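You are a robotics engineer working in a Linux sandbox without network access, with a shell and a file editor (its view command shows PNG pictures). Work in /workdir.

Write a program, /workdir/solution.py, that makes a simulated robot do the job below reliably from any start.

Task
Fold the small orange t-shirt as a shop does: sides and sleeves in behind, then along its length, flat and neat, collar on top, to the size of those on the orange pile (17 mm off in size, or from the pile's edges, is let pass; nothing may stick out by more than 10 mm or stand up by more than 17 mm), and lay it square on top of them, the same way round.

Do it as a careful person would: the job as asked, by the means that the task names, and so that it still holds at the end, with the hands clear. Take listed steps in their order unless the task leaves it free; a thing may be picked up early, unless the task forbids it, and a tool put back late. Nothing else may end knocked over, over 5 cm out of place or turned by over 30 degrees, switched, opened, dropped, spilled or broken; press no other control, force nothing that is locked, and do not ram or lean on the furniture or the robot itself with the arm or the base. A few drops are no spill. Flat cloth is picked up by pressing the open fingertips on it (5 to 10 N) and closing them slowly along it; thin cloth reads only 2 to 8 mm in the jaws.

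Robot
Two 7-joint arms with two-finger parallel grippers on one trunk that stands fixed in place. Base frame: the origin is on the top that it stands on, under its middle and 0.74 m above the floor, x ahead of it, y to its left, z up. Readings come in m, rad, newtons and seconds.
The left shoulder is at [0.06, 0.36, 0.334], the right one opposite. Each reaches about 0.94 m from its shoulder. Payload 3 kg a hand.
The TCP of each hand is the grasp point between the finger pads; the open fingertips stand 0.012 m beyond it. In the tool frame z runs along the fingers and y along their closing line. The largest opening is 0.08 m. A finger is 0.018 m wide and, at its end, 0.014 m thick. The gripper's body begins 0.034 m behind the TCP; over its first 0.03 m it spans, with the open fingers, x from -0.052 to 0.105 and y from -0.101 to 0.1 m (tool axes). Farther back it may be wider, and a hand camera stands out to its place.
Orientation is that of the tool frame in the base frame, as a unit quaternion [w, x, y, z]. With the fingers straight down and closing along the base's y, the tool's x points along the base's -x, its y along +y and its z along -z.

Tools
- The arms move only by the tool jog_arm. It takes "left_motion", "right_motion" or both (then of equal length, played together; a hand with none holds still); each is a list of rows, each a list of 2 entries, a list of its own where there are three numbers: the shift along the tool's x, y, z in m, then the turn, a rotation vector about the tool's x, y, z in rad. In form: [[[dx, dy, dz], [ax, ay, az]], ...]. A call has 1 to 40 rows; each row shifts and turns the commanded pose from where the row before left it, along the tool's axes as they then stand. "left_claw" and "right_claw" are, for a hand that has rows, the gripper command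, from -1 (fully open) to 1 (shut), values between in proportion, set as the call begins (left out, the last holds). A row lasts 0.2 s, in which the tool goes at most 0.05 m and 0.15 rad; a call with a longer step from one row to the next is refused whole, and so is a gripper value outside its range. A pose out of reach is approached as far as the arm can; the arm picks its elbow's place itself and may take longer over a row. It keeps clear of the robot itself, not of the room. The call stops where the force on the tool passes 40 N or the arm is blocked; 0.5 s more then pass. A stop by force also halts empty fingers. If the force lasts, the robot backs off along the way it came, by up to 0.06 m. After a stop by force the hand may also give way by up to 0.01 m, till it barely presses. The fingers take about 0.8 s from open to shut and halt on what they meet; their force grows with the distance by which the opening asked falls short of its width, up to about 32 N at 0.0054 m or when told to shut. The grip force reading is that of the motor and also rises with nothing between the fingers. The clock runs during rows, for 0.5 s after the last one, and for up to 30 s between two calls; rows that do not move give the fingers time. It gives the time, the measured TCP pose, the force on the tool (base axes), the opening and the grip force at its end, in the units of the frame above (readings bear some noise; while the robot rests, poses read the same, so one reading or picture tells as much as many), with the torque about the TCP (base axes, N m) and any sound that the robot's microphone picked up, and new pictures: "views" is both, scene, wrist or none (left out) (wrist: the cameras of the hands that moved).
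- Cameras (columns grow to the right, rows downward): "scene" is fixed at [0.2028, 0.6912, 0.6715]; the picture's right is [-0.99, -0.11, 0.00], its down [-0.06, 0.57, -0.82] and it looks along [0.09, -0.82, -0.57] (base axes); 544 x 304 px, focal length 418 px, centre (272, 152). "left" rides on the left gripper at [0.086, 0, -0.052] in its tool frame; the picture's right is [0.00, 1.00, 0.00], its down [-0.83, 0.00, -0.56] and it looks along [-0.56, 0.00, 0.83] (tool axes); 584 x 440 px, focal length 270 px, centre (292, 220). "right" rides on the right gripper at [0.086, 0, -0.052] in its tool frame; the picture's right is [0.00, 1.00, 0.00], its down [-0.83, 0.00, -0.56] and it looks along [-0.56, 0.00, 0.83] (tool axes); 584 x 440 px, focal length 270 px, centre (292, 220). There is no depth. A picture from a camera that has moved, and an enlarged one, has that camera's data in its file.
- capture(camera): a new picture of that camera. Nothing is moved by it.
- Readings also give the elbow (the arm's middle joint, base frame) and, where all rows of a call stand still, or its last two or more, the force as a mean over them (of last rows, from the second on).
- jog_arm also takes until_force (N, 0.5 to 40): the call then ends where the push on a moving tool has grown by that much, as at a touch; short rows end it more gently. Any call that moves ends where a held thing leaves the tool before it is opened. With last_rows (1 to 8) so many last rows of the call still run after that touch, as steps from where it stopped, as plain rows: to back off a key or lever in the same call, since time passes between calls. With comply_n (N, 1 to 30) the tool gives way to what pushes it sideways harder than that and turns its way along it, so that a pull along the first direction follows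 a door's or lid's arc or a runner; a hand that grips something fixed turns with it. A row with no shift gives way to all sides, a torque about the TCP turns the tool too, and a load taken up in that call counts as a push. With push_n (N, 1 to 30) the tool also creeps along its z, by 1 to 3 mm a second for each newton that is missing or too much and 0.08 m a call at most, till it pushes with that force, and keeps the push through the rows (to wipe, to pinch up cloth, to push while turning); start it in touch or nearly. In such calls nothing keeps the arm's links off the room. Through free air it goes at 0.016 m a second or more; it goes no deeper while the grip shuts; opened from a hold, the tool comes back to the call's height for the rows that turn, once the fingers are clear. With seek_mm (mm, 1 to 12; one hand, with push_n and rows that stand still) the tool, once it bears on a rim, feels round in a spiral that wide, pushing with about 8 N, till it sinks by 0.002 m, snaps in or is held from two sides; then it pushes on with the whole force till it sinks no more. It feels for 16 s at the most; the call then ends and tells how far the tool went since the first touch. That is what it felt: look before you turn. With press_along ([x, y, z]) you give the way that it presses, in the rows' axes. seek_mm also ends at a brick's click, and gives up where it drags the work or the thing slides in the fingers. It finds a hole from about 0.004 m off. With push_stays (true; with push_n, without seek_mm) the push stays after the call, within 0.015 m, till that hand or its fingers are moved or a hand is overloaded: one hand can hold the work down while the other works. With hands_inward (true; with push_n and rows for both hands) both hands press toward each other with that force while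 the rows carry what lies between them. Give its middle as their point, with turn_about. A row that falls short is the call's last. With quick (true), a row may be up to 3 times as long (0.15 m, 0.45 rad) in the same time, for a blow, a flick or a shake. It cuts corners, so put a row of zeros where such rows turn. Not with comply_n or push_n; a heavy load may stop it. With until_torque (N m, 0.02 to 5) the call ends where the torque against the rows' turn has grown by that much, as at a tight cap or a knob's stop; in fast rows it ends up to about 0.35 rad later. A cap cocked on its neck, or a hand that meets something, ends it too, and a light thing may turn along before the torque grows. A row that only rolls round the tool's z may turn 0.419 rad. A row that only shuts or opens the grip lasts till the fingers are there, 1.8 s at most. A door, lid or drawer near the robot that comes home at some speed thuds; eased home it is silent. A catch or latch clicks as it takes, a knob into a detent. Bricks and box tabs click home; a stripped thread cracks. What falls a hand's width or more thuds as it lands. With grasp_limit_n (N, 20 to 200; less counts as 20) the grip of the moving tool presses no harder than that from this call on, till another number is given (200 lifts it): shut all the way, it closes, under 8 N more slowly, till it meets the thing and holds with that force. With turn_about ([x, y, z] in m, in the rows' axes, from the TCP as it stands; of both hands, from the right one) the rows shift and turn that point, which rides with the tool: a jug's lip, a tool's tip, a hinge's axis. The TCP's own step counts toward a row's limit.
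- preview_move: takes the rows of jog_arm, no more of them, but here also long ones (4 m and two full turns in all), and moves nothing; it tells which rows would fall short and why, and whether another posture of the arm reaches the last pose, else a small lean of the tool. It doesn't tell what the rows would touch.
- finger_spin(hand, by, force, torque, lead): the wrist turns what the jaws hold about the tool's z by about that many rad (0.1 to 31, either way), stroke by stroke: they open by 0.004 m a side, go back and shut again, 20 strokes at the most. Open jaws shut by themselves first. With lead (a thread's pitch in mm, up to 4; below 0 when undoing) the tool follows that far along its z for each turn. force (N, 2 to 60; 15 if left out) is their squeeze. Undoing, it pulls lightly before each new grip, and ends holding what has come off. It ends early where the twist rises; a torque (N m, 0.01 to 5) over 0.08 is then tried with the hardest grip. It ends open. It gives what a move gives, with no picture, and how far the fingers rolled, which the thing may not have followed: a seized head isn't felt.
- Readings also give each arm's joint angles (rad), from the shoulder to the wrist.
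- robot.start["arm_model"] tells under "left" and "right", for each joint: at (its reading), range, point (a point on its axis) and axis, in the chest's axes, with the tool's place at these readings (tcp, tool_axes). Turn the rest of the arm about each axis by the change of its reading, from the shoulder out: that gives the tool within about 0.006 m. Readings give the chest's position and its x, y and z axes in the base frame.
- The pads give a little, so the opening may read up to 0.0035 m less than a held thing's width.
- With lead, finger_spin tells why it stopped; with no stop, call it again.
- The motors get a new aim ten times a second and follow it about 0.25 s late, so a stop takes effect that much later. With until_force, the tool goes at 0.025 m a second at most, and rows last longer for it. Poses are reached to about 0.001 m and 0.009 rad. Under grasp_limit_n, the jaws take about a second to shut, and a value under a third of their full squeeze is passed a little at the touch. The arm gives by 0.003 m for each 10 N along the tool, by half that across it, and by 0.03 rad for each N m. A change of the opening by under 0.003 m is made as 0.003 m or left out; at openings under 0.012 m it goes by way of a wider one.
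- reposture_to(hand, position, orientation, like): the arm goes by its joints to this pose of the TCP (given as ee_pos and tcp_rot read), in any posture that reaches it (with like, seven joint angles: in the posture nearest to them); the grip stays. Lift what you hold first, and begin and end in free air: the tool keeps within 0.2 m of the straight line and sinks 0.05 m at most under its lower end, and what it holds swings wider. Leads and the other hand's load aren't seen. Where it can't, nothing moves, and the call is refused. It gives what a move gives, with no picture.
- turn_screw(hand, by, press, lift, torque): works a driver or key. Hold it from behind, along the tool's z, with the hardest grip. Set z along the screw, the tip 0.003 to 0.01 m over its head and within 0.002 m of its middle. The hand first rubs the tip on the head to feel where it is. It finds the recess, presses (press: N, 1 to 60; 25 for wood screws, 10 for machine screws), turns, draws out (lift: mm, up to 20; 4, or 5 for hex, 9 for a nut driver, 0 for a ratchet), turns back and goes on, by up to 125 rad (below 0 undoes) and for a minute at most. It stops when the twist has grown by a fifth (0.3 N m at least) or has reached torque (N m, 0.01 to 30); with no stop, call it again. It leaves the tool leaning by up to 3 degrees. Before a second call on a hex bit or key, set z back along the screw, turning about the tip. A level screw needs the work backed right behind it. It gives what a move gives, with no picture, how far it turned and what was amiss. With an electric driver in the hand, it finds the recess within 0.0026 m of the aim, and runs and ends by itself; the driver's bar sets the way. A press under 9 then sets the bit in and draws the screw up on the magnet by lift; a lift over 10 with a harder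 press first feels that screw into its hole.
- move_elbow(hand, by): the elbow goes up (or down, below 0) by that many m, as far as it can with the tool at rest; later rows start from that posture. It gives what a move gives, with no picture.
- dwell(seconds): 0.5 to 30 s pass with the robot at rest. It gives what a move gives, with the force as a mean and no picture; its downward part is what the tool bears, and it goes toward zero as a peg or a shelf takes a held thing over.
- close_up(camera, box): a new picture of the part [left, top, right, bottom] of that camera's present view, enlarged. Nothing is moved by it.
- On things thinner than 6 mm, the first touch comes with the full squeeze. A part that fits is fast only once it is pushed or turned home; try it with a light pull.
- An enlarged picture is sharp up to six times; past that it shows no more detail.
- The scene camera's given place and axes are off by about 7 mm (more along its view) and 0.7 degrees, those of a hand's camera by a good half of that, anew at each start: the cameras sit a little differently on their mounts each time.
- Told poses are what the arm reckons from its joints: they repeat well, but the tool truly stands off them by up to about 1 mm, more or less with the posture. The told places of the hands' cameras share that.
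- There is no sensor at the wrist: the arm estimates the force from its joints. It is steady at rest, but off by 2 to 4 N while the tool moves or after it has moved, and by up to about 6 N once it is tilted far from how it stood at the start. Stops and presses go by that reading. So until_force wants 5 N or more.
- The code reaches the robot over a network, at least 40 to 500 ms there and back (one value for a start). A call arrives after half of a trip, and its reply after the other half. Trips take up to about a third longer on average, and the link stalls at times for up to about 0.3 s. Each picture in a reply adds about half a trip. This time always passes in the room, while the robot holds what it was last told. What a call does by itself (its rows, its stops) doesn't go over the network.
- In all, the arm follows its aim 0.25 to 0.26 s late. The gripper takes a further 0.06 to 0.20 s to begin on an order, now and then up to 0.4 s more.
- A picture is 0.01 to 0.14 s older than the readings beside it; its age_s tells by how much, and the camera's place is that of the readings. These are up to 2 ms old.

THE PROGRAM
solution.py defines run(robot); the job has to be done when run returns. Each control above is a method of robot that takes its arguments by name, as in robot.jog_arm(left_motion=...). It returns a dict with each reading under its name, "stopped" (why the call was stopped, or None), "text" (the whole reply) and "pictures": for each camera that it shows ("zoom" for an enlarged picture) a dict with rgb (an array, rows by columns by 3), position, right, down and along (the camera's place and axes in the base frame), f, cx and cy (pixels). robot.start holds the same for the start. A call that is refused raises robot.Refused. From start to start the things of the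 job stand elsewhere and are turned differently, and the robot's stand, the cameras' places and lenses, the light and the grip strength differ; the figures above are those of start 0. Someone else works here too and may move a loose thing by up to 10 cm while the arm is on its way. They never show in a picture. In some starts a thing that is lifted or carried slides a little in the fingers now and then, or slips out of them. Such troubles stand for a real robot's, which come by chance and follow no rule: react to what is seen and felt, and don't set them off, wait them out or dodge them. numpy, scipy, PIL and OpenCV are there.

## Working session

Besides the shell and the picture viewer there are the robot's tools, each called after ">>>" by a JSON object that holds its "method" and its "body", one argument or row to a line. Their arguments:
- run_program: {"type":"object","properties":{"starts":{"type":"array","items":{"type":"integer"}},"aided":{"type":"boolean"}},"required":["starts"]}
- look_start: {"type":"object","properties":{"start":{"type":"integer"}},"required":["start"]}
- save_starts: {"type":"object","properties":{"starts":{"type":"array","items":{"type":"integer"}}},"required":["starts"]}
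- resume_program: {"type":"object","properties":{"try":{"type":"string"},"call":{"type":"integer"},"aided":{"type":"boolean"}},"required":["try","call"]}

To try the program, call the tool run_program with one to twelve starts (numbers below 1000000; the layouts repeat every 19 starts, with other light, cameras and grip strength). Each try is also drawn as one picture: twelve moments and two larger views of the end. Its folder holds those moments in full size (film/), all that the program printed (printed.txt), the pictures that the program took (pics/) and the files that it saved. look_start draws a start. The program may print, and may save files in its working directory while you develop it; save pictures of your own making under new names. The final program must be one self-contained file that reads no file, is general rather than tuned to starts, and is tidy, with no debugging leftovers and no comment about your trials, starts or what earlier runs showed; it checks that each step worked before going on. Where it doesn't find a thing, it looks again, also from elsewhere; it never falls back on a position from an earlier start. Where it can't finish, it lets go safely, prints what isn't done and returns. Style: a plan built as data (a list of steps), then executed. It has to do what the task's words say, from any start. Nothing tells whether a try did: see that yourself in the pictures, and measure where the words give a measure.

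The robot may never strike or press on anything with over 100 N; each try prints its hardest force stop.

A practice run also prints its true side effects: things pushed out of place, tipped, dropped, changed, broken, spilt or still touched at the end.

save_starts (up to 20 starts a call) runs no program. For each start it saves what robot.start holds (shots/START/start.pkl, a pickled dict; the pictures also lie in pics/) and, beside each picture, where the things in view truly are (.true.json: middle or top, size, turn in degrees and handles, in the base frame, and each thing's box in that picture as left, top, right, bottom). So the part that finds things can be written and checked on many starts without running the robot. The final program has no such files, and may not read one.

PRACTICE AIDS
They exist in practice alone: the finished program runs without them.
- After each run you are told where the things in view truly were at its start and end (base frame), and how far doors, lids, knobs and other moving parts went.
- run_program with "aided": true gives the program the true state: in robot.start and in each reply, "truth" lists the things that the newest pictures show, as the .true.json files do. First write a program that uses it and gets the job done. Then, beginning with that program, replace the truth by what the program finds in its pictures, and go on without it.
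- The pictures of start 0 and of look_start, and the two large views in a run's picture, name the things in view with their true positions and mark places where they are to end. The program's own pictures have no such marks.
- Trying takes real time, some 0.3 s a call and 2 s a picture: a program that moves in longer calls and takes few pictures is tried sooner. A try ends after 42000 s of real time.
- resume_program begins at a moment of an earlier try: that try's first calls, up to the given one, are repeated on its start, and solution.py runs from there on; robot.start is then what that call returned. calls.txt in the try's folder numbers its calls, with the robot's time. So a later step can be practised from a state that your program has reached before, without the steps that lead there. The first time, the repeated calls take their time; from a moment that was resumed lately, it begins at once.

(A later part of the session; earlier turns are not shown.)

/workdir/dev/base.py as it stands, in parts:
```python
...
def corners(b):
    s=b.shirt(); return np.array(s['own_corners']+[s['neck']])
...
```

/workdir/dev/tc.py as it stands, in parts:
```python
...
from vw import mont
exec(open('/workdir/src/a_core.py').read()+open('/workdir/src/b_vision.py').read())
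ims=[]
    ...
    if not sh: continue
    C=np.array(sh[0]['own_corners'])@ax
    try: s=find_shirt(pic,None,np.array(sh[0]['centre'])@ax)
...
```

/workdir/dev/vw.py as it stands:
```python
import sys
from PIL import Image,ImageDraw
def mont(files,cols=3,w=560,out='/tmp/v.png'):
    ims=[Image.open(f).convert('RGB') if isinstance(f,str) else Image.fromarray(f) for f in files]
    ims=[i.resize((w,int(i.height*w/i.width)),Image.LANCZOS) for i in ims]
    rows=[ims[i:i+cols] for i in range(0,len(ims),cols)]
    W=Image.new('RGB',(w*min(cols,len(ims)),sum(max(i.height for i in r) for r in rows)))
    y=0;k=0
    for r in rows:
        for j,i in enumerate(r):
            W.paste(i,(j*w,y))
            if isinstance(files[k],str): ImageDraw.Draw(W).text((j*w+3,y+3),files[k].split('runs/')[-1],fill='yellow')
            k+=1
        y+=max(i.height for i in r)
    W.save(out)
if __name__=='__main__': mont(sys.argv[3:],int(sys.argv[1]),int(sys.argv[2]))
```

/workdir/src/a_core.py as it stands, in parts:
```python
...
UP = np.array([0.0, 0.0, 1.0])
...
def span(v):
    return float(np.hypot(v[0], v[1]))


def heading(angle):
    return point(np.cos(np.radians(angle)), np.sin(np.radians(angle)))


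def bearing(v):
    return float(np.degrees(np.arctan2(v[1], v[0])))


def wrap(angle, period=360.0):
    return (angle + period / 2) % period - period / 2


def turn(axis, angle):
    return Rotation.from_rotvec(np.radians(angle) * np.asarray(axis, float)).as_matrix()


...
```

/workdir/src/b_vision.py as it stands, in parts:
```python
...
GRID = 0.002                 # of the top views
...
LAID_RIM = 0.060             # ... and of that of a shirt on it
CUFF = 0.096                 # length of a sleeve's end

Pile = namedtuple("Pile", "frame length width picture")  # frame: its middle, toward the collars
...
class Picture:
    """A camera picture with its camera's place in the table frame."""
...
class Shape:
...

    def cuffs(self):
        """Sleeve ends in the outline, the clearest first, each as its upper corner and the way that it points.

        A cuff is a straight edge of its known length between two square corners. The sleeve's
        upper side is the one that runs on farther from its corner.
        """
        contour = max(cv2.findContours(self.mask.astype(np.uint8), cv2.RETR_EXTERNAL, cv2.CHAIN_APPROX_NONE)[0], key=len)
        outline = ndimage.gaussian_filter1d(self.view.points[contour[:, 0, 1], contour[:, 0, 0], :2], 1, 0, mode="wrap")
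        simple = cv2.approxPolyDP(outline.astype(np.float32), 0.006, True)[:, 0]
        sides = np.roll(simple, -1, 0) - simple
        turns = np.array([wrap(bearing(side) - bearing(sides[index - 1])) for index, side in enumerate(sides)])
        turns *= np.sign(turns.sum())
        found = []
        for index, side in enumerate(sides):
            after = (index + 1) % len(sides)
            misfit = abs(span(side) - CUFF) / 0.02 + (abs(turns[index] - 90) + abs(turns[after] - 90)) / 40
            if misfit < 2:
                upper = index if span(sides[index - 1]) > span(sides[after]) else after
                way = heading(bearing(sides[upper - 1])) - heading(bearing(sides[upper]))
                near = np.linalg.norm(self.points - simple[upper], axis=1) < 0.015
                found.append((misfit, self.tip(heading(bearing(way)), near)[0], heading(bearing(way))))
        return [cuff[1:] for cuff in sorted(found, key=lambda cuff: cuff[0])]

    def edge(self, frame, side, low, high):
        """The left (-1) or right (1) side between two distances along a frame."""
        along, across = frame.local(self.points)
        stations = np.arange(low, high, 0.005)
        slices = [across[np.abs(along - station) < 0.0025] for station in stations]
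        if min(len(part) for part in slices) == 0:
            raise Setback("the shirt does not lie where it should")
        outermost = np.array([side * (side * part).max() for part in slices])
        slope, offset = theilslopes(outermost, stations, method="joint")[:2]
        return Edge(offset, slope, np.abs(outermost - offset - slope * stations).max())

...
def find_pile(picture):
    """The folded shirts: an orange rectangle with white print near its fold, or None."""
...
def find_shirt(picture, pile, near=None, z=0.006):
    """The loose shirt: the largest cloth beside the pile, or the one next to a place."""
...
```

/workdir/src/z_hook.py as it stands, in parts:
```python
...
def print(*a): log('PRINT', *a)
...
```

View /tmp/v.png

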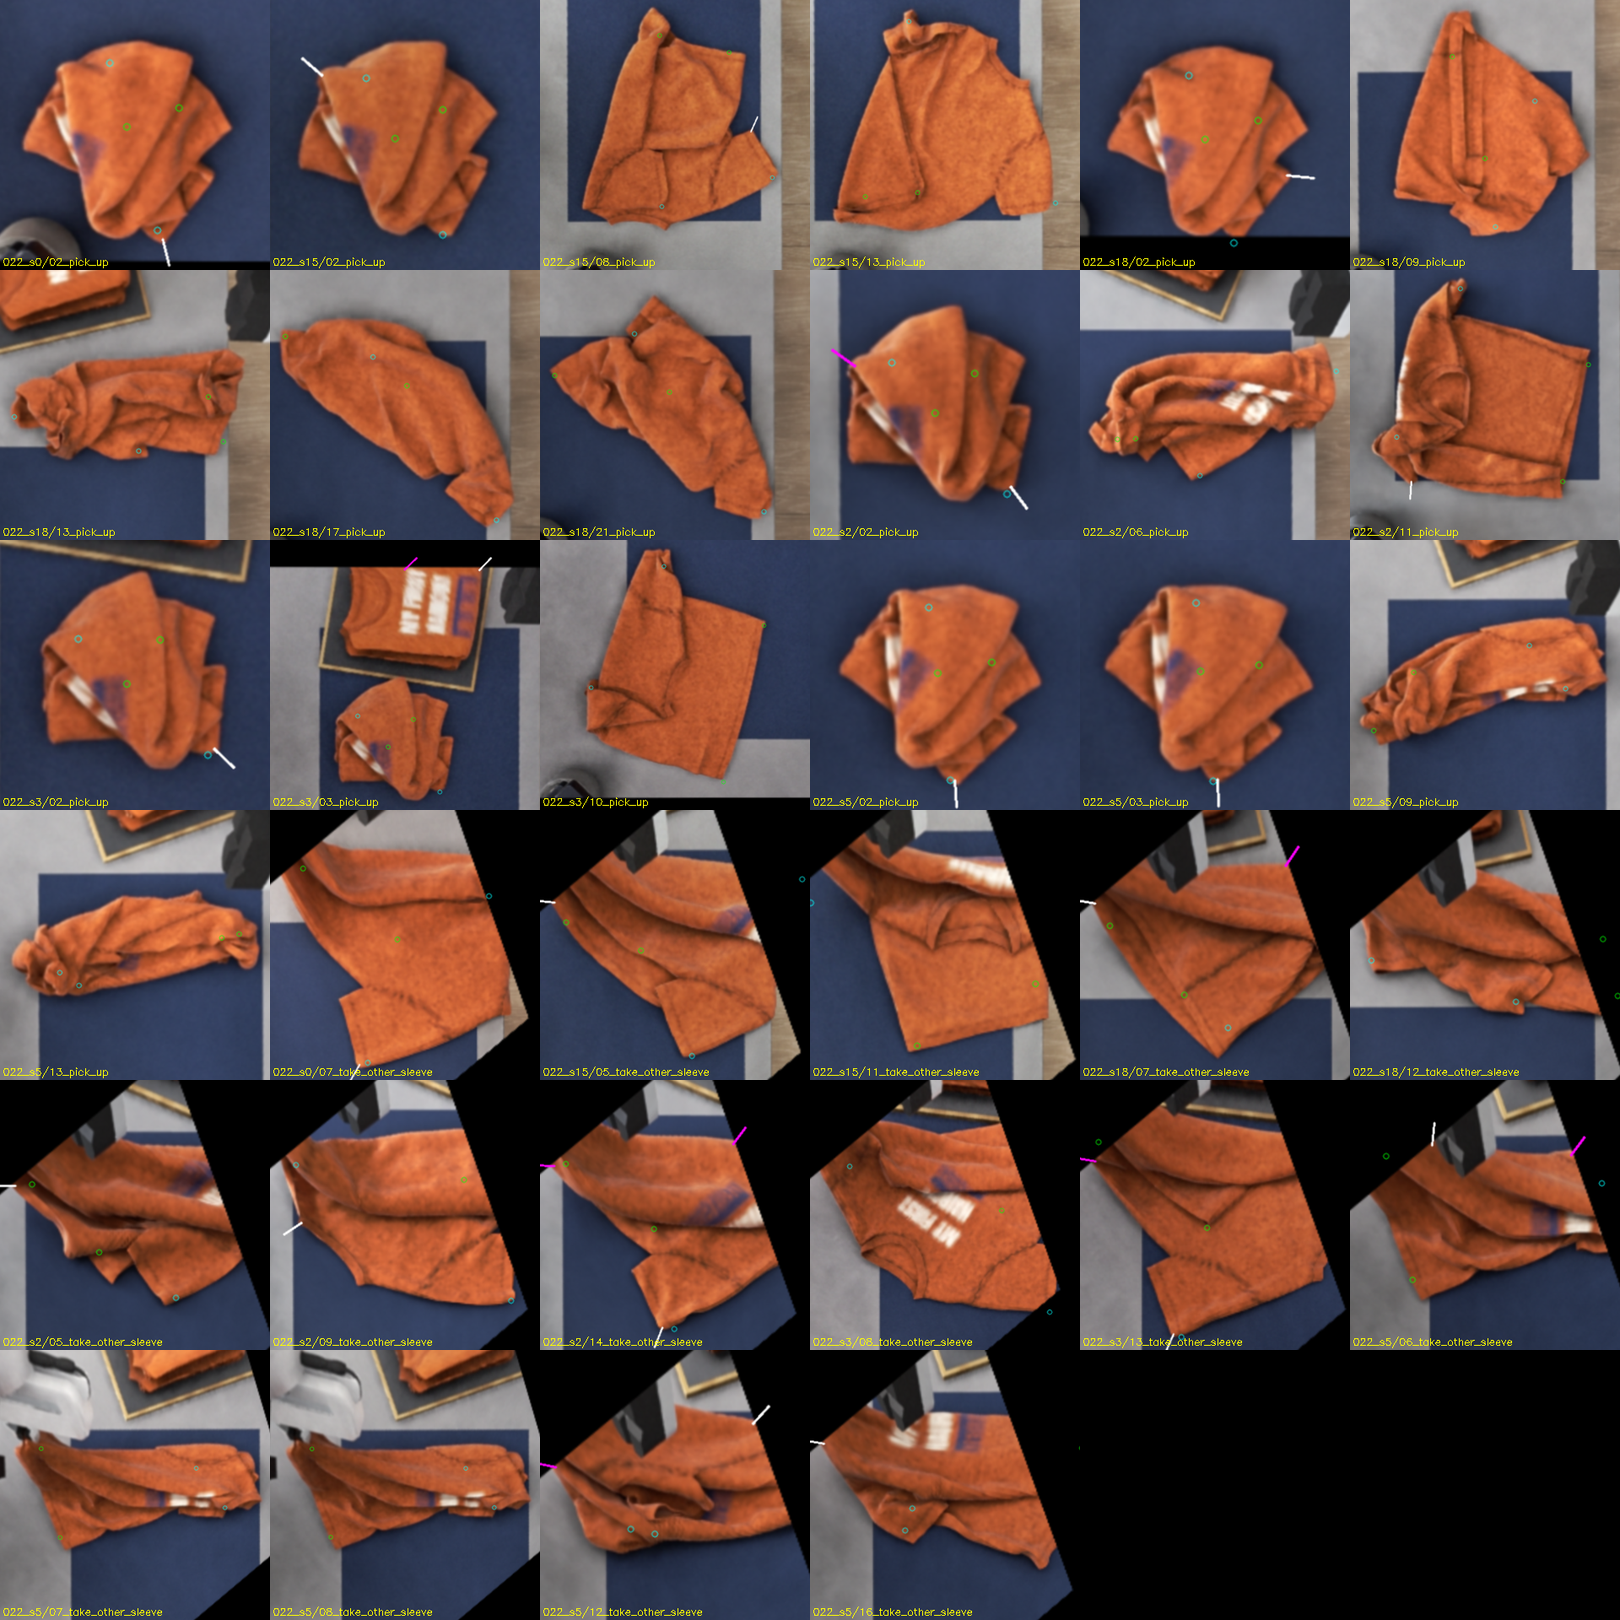

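```bash
cd /workdir; python3 - <<'E'
s=open('src/b_vision.py').read()
a=s.index('    def cuffs(self):'); b=s.index('    def edge(self, frame')
s=s[:a]+'''    def outline(self):
        """Points of the outline at even steps of GRID, counterclockwise."""
        contours = cv2.findContours(self.mask.astype(np.uint8), cv2.RETR_EXTERNAL, cv2.CHAIN_APPROX_NONE)[0]
        columns, rows = max(contours, key=len)[:, 0].T
        points = ndimage.gaussian_filter1d(self.view.points[rows, columns, :2], 1, axis=0, mode="wrap")
        run = np.cumsum(np.linalg.norm(points - np.roll(points, 1, 0), axis=1))
        return np.column_stack([np.interp(np.arange(0, run[-1], GRID), run, values, period=run[-1]) for values in points.T])

    def cuffs(self):
        """Sleeve ends, the clearest first: straight edges of a cuff's length between square corners.

        Each is given by its upper corner, which has less cloth around it, and the way that this points.
        """
        outline, found = self.outline(), []
        for first in range(len(outline)):
            for count in range(38, 55, 2):
                run = outline[np.arange(first - 8, first + count + 9) % len(outline)]
                edge = run[8:-8]
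                before, along, after = bearing(edge[0] - run[0]), bearing(edge[-1] - edge[0]), bearing(run[-1] - edge[-1])
                turns = wrap(along - before), wrap(after - along)
                if min(turns) > 45:
                    bow = np.abs((edge - edge[0]) @ heading(along + 90)[:2]).max()
                    found.append((min(turns) + min(max(turns), 95) - 8000 * bow, edge[0], edge[-1], along))
        cuffs = []
        for score, begin, end, along in sorted(found, key=lambda cuff: -cuff[0]):
            around = [np.linalg.norm(self.points - corner, axis=1) for corner in (begin, end)]
            upper = int((around[1] < 0.06).sum() < (around[0] < 0.06).sum())
            way = heading(along + (-135, -45)[upper])
            tip = self.tip(way, around[upper] < 0.015)[0]
            if score > 105 and all(span(tip - other) > 0.11 for other, _ in cuffs):
                cuffs.append((tip, way))
        return cuffs

'''+s[b:]
s=s.replace('CUFF = 0.096                 # length of a sleeve\'s end\n','')
open('src/b_vision.py','w').write(s)
E
time python3 dev/tc.py 7 230 runs/022_*/*pick_up.pkl runs/022_*/*take_first_corner.pkl
```

```text
022_start0/02_pick_up.pkl [11]
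022_start15/02_pick_up.pkl [8, 118]
022_start15/08_pick_up.pkl [9]
022_start15/13_pick_up.pkl []
022_start18/02_pick_up.pkl [11]
022_start18/09_pick_up.pkl []
022_start18/13_pick_up.pkl []
022_start18/17_pick_up.pkl [16]
022_start18/21_pick_up.pkl []
022_start2/02_pick_up.pkl [8, 114]
022_start2/06_pick_up.pkl []
022_start2/11_pick_up.pkl [38]
022_start3/02_pick_up.pkl [9]
022_start3/03_pick_up.pkl [337, 260]
022_start3/10_pick_up.pkl []
022_start5/02_pick_up.pkl [5]
022_start5/03_pick_up.pkl [117, 5]
022_start5/09_pick_up.pkl []
022_start5/13_pick_up.pkl []
022_start0/05_take_first_corner.pkl []
022_start15/03_take_first_corner.pkl []
022_start15/09_take_first_corner.pkl [14]
022_start15/14_take_first_corner.pkl []
022_start18/05_take_first_corner.pkl []
022_start18/10_take_first_corner.pkl []
022_start18/14_take_first_corner.pkl []
022_start18/15_take_first_corner.pkl []
022_start18/16_take_first_corner.pkl [120]
022_start18/18_take_first_corner.pkl []
022_start18/19_take_first_corner.pkl [29, 176]
022_start18/20_take_first_corner.pkl [163, 1]
022_start18/22_take_first_corner.pkl []
022_start2/03_take_first_corner.pkl [87]
022_start2/07_take_first_corner.pkl []
022_start2/12_take_first_corner.pkl [95]
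022_start3/06_take_first_corner.pkl [11]
022_start3/11_take_first_corner.pkl []
022_start5/04_take_first_corner.pkl []
022_start5/10_take_first_corner.pkl []
022_start5/14_take_first_corner.pkl []
real	0m10.298s
user	0m10.361s
sys	0m0.192s
```

View /tmp/v.png

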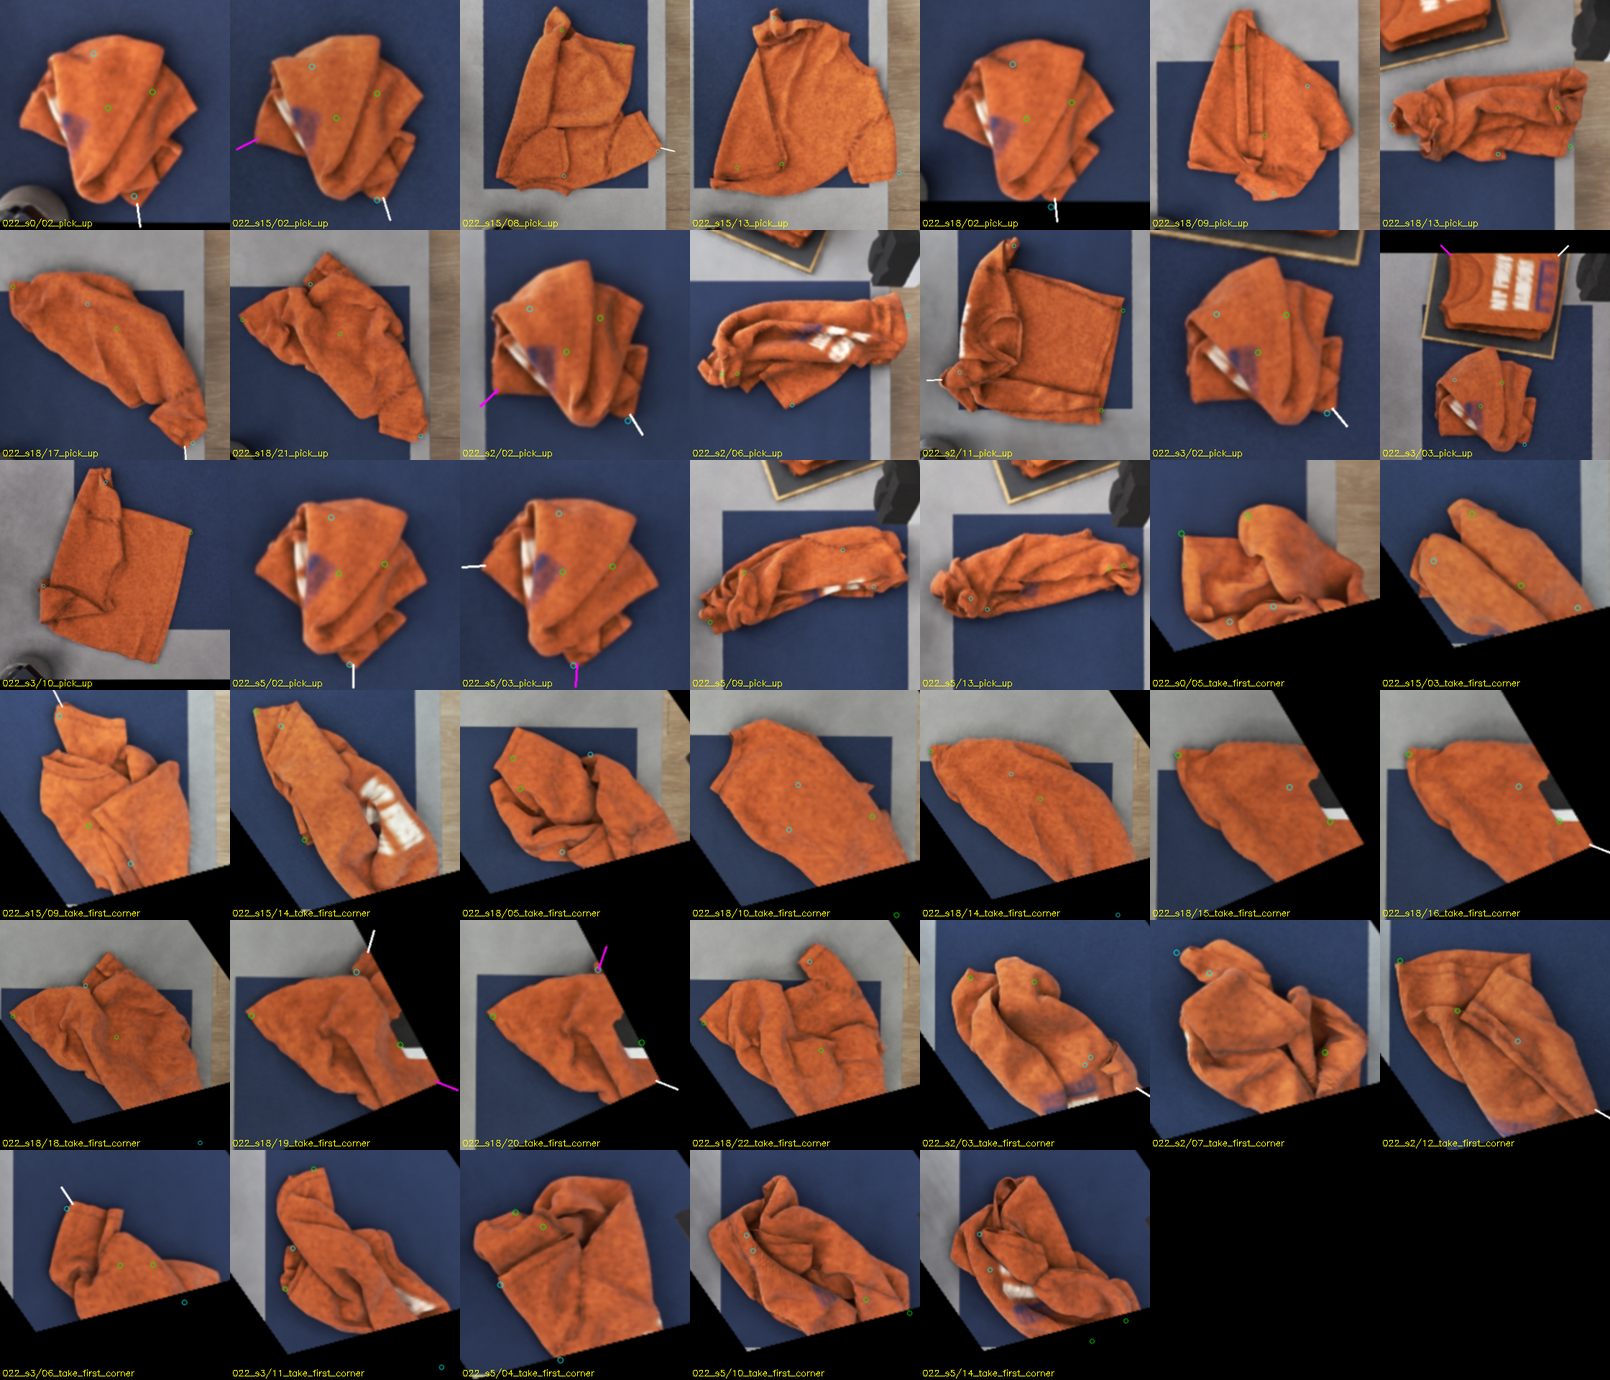

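```bash
cd /workdir; cat > /tmp/tc2.py <<'E'
import sys,pickle,glob,numpy as np,cv2
src=open('/workdir/src/a_core.py').read()+open('/workdir/src/b_vision.py').read()
src=src.replace("cuffs.append((tip, way))","cuffs.append((tip, way)); INFO.append((round(score),round(1000*span(end-begin)),[int((a<0.06).sum()) for a in around]))")
exec(src)
for f in sys.argv[1:]:
    d=pickle.load(open(f,'rb')); ax=d.get('axes',turn(UP,45))
    if 'pic' not in d: continue
    pic=Picture(d['pic'],ax)
    t=d.get('truth') or []; t=t['things'] if isinstance(t,dict) else t
    sh=[x for x in t if x['name'].startswith('small')]
    if not sh: continue
    C=np.array(sh[0]['own_corners'])@ax
    INFO=[]
    s=find_shirt(pic,find_pile(pic),np.array(sh[0]['centre'])@ax); cs=s.cuffs()
    print(f.split('runs/')[-1],[(int(1000*np.linalg.norm(C[2:,:2]-p[:2],axis=1).min()),i) for (p,w),i in zip(cs,INFO)])
E
python3 /tmp/tc2.py runs/022_*/0[12]_*.pkl runs/022_start{3,5}/03_*.pkl runs/017_*/0[12]_*.pkl runs/022_start15/{08,09,13}*.pkl runs/022_start3/06*.pkl
```

```text
022_start0/01_survey.pkl [(16, (129, 92, [1015, 1212]))]
022_start0/02_pick_up.pkl [(11, (130, 90, [969, 1182]))]
022_start15/01_survey.pkl [(8, (131, 90, [950, 1209])), (119, (112, 97, [1042, 557]))]
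022_start15/02_pick_up.pkl [(8, (128, 90, [920, 1221])), (118, (112, 64, [647, 1475]))]
022_start18/01_survey.pkl [(7, (122, 87, [1024, 1191]))]
022_start18/02_pick_up.pkl [(11, (123, 86, [1034, 1206]))]
022_start2/01_survey.pkl [(8, (127, 90, [970, 1226])), (122, (110, 99, [1038, 554]))]
022_start2/02_pick_up.pkl [(8, (132, 90, [933, 1201])), (114, (125, 65, [663, 1391]))]
022_start3/01_survey.pkl [(11, (137, 87, [944, 1158])), (124, (109, 58, [692, 1334]))]
022_start3/02_pick_up.pkl [(9, (141, 90, [921, 1164]))]
022_start5/01_survey.pkl [(9, (139, 88, [918, 1177])), (116, (112, 60, [732, 1248]))]
022_start5/02_pick_up.pkl [(5, (136, 89, [920, 1207]))]
022_start3/03_pick_up.pkl [(7, (128, 90, [1020, 1184]))]
022_start5/03_pick_up.pkl [(117, (129, 71, [776, 1284])), (5, (128, 88, [1001, 1235]))]Traceback (most recent call last):
  File "/tmp/tc2.py", line 6, in <module>
    d=pickle.load(open(f,'rb')); ax=d.get('axes',turn(UP,45))
                  ~~~~^^^^^^^^
FileNotFoundError: [Errno 2] No such file or directory: 'runs/017_*/0[12]_*.pkl'
```

```bash
cd /workdir; grep -n "pic 0[5-9]\|pic 10\|flat \|STEP" runs/022_start0/log.txt | cut -c1-260 | head -30
```

```text
1:STEP survey call 0 t=0 real 0
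3:STEP pick_up call 5 t=7 real 10
7:STEP make_room call 12 t=20 real 110 ('r', 0.0025)
11:STEP draw_out_right call 22 t=40 real 270 ('r', 0.0025)
12:STEP take_first_corner call 29 t=54 real 381
13:   pic 05_take_first_corner open 0.30 top 0.058 corners [[ 0.257 -0.148  0.002] [ 0.281 -0.235  0.005] [ 0.163 -0.269  0.024] [ 0.142 -0.211  0.022] [ 0.088 -0.274  0.022]]
16:STEP draw_out_left call 35 t=66 real 476 ('l', 0.0043)
17:STEP take_opposite_corner call 38 t=74 real 542 ('l', 0.0043)
18:   pic 06_take_opposite_corner open 0.31 top 0.201 corners [[ 0.472 -0.062  0.187] [ 0.444 -0.117  0.002] [ 0.163 -0.29   0.011] [ 0.287 -0.187  0.024] [ 0.278 -0.168  0.001]]
21:STEP lay_doubled call 44 t=82 real 612 ('l', 0.0043) ('r', 0.0032)
23:STEP take_other_sleeve call 51 t=98 real 737 ('l', 0.004)
24:   pic 07_take_other_sleeve open 0.52 top 0.123 corners [[ 0.476 -0.059  0.108] [ 0.373 -0.196  0.002] [ 0.436 -0.328  0.045] [ 0.193 -0.152  0.008] [ 0.314 -0.365 -0.023]]
27:STEP lay_flat call 57 t=104 real 787 ('l', 0.004) ('r', 0.002)
28:STEP take_free_side call 62 t=121 real 905
29:   pic 08_take_free_side open 0.77 top 0.031 corners [[ 0.453 -0.134  0.014] [ 0.436 -0.328  0.002] [ 0.094 -0.34   0.008] [ 0.153 -0.139  0.013] [ 0.067 -0.084  0.002]]
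30:   flat [ 0.468 -0.182  0.   ] 165.5 [-0.001 -0.151] [ 0.323 -0.259] its length is off
34:STEP lay_flat call 71 t=136 real 942 ('l', 0.003) ('r', 0.0025)
35:STEP take_free_side call 76 t=152 real 1043
36:   pic 09_take_free_side open 0.70 top 0.049 corners [[ 0.419 -0.332  0.009] [ 0.461 -0.144  0.006] [ 0.117 -0.141  0.016] [ 0.098 -0.334  0.004] [ 0.125 -0.091  0.002]]
37:   flat [ 0.456 -0.179  0.   ] 165.9 [ 0.002 -0.159] [ 0.31  -0.252] it lies face up
41:STEP lay_flat call 85 t=167 real 1078 ('l', 0.0027) ('r', 0.003)
42:STEP take_free_side call 90 t=183 real 1185
43:   pic 10_take_free_side open 0.72 top 0.041 corners [[ 0.455 -0.151  0.007] [ 0.414 -0.328  0.002] [ 0.073 -0.326  0.001] [ 0.142 -0.139  0.011] [ 0.071 -0.07   0.002]]
44:   flat [ 0.453 -0.174  0.   ] 167.1 [ 0.012 -0.165] [ 0.332 -0.241] 
47:STEP fold_second_side call 99 t=198 real 1213 ('l', 0.0025) ('r', 0.0022)
48:STEP fold_hem_up call 103 t=207 real 1265
53:STEP return_board call 118 t=237 real 1411
58:STEP lay_on_pile call 129 t=259 real 1445
64:STEP check_pile call 141 t=282 real 1714
```

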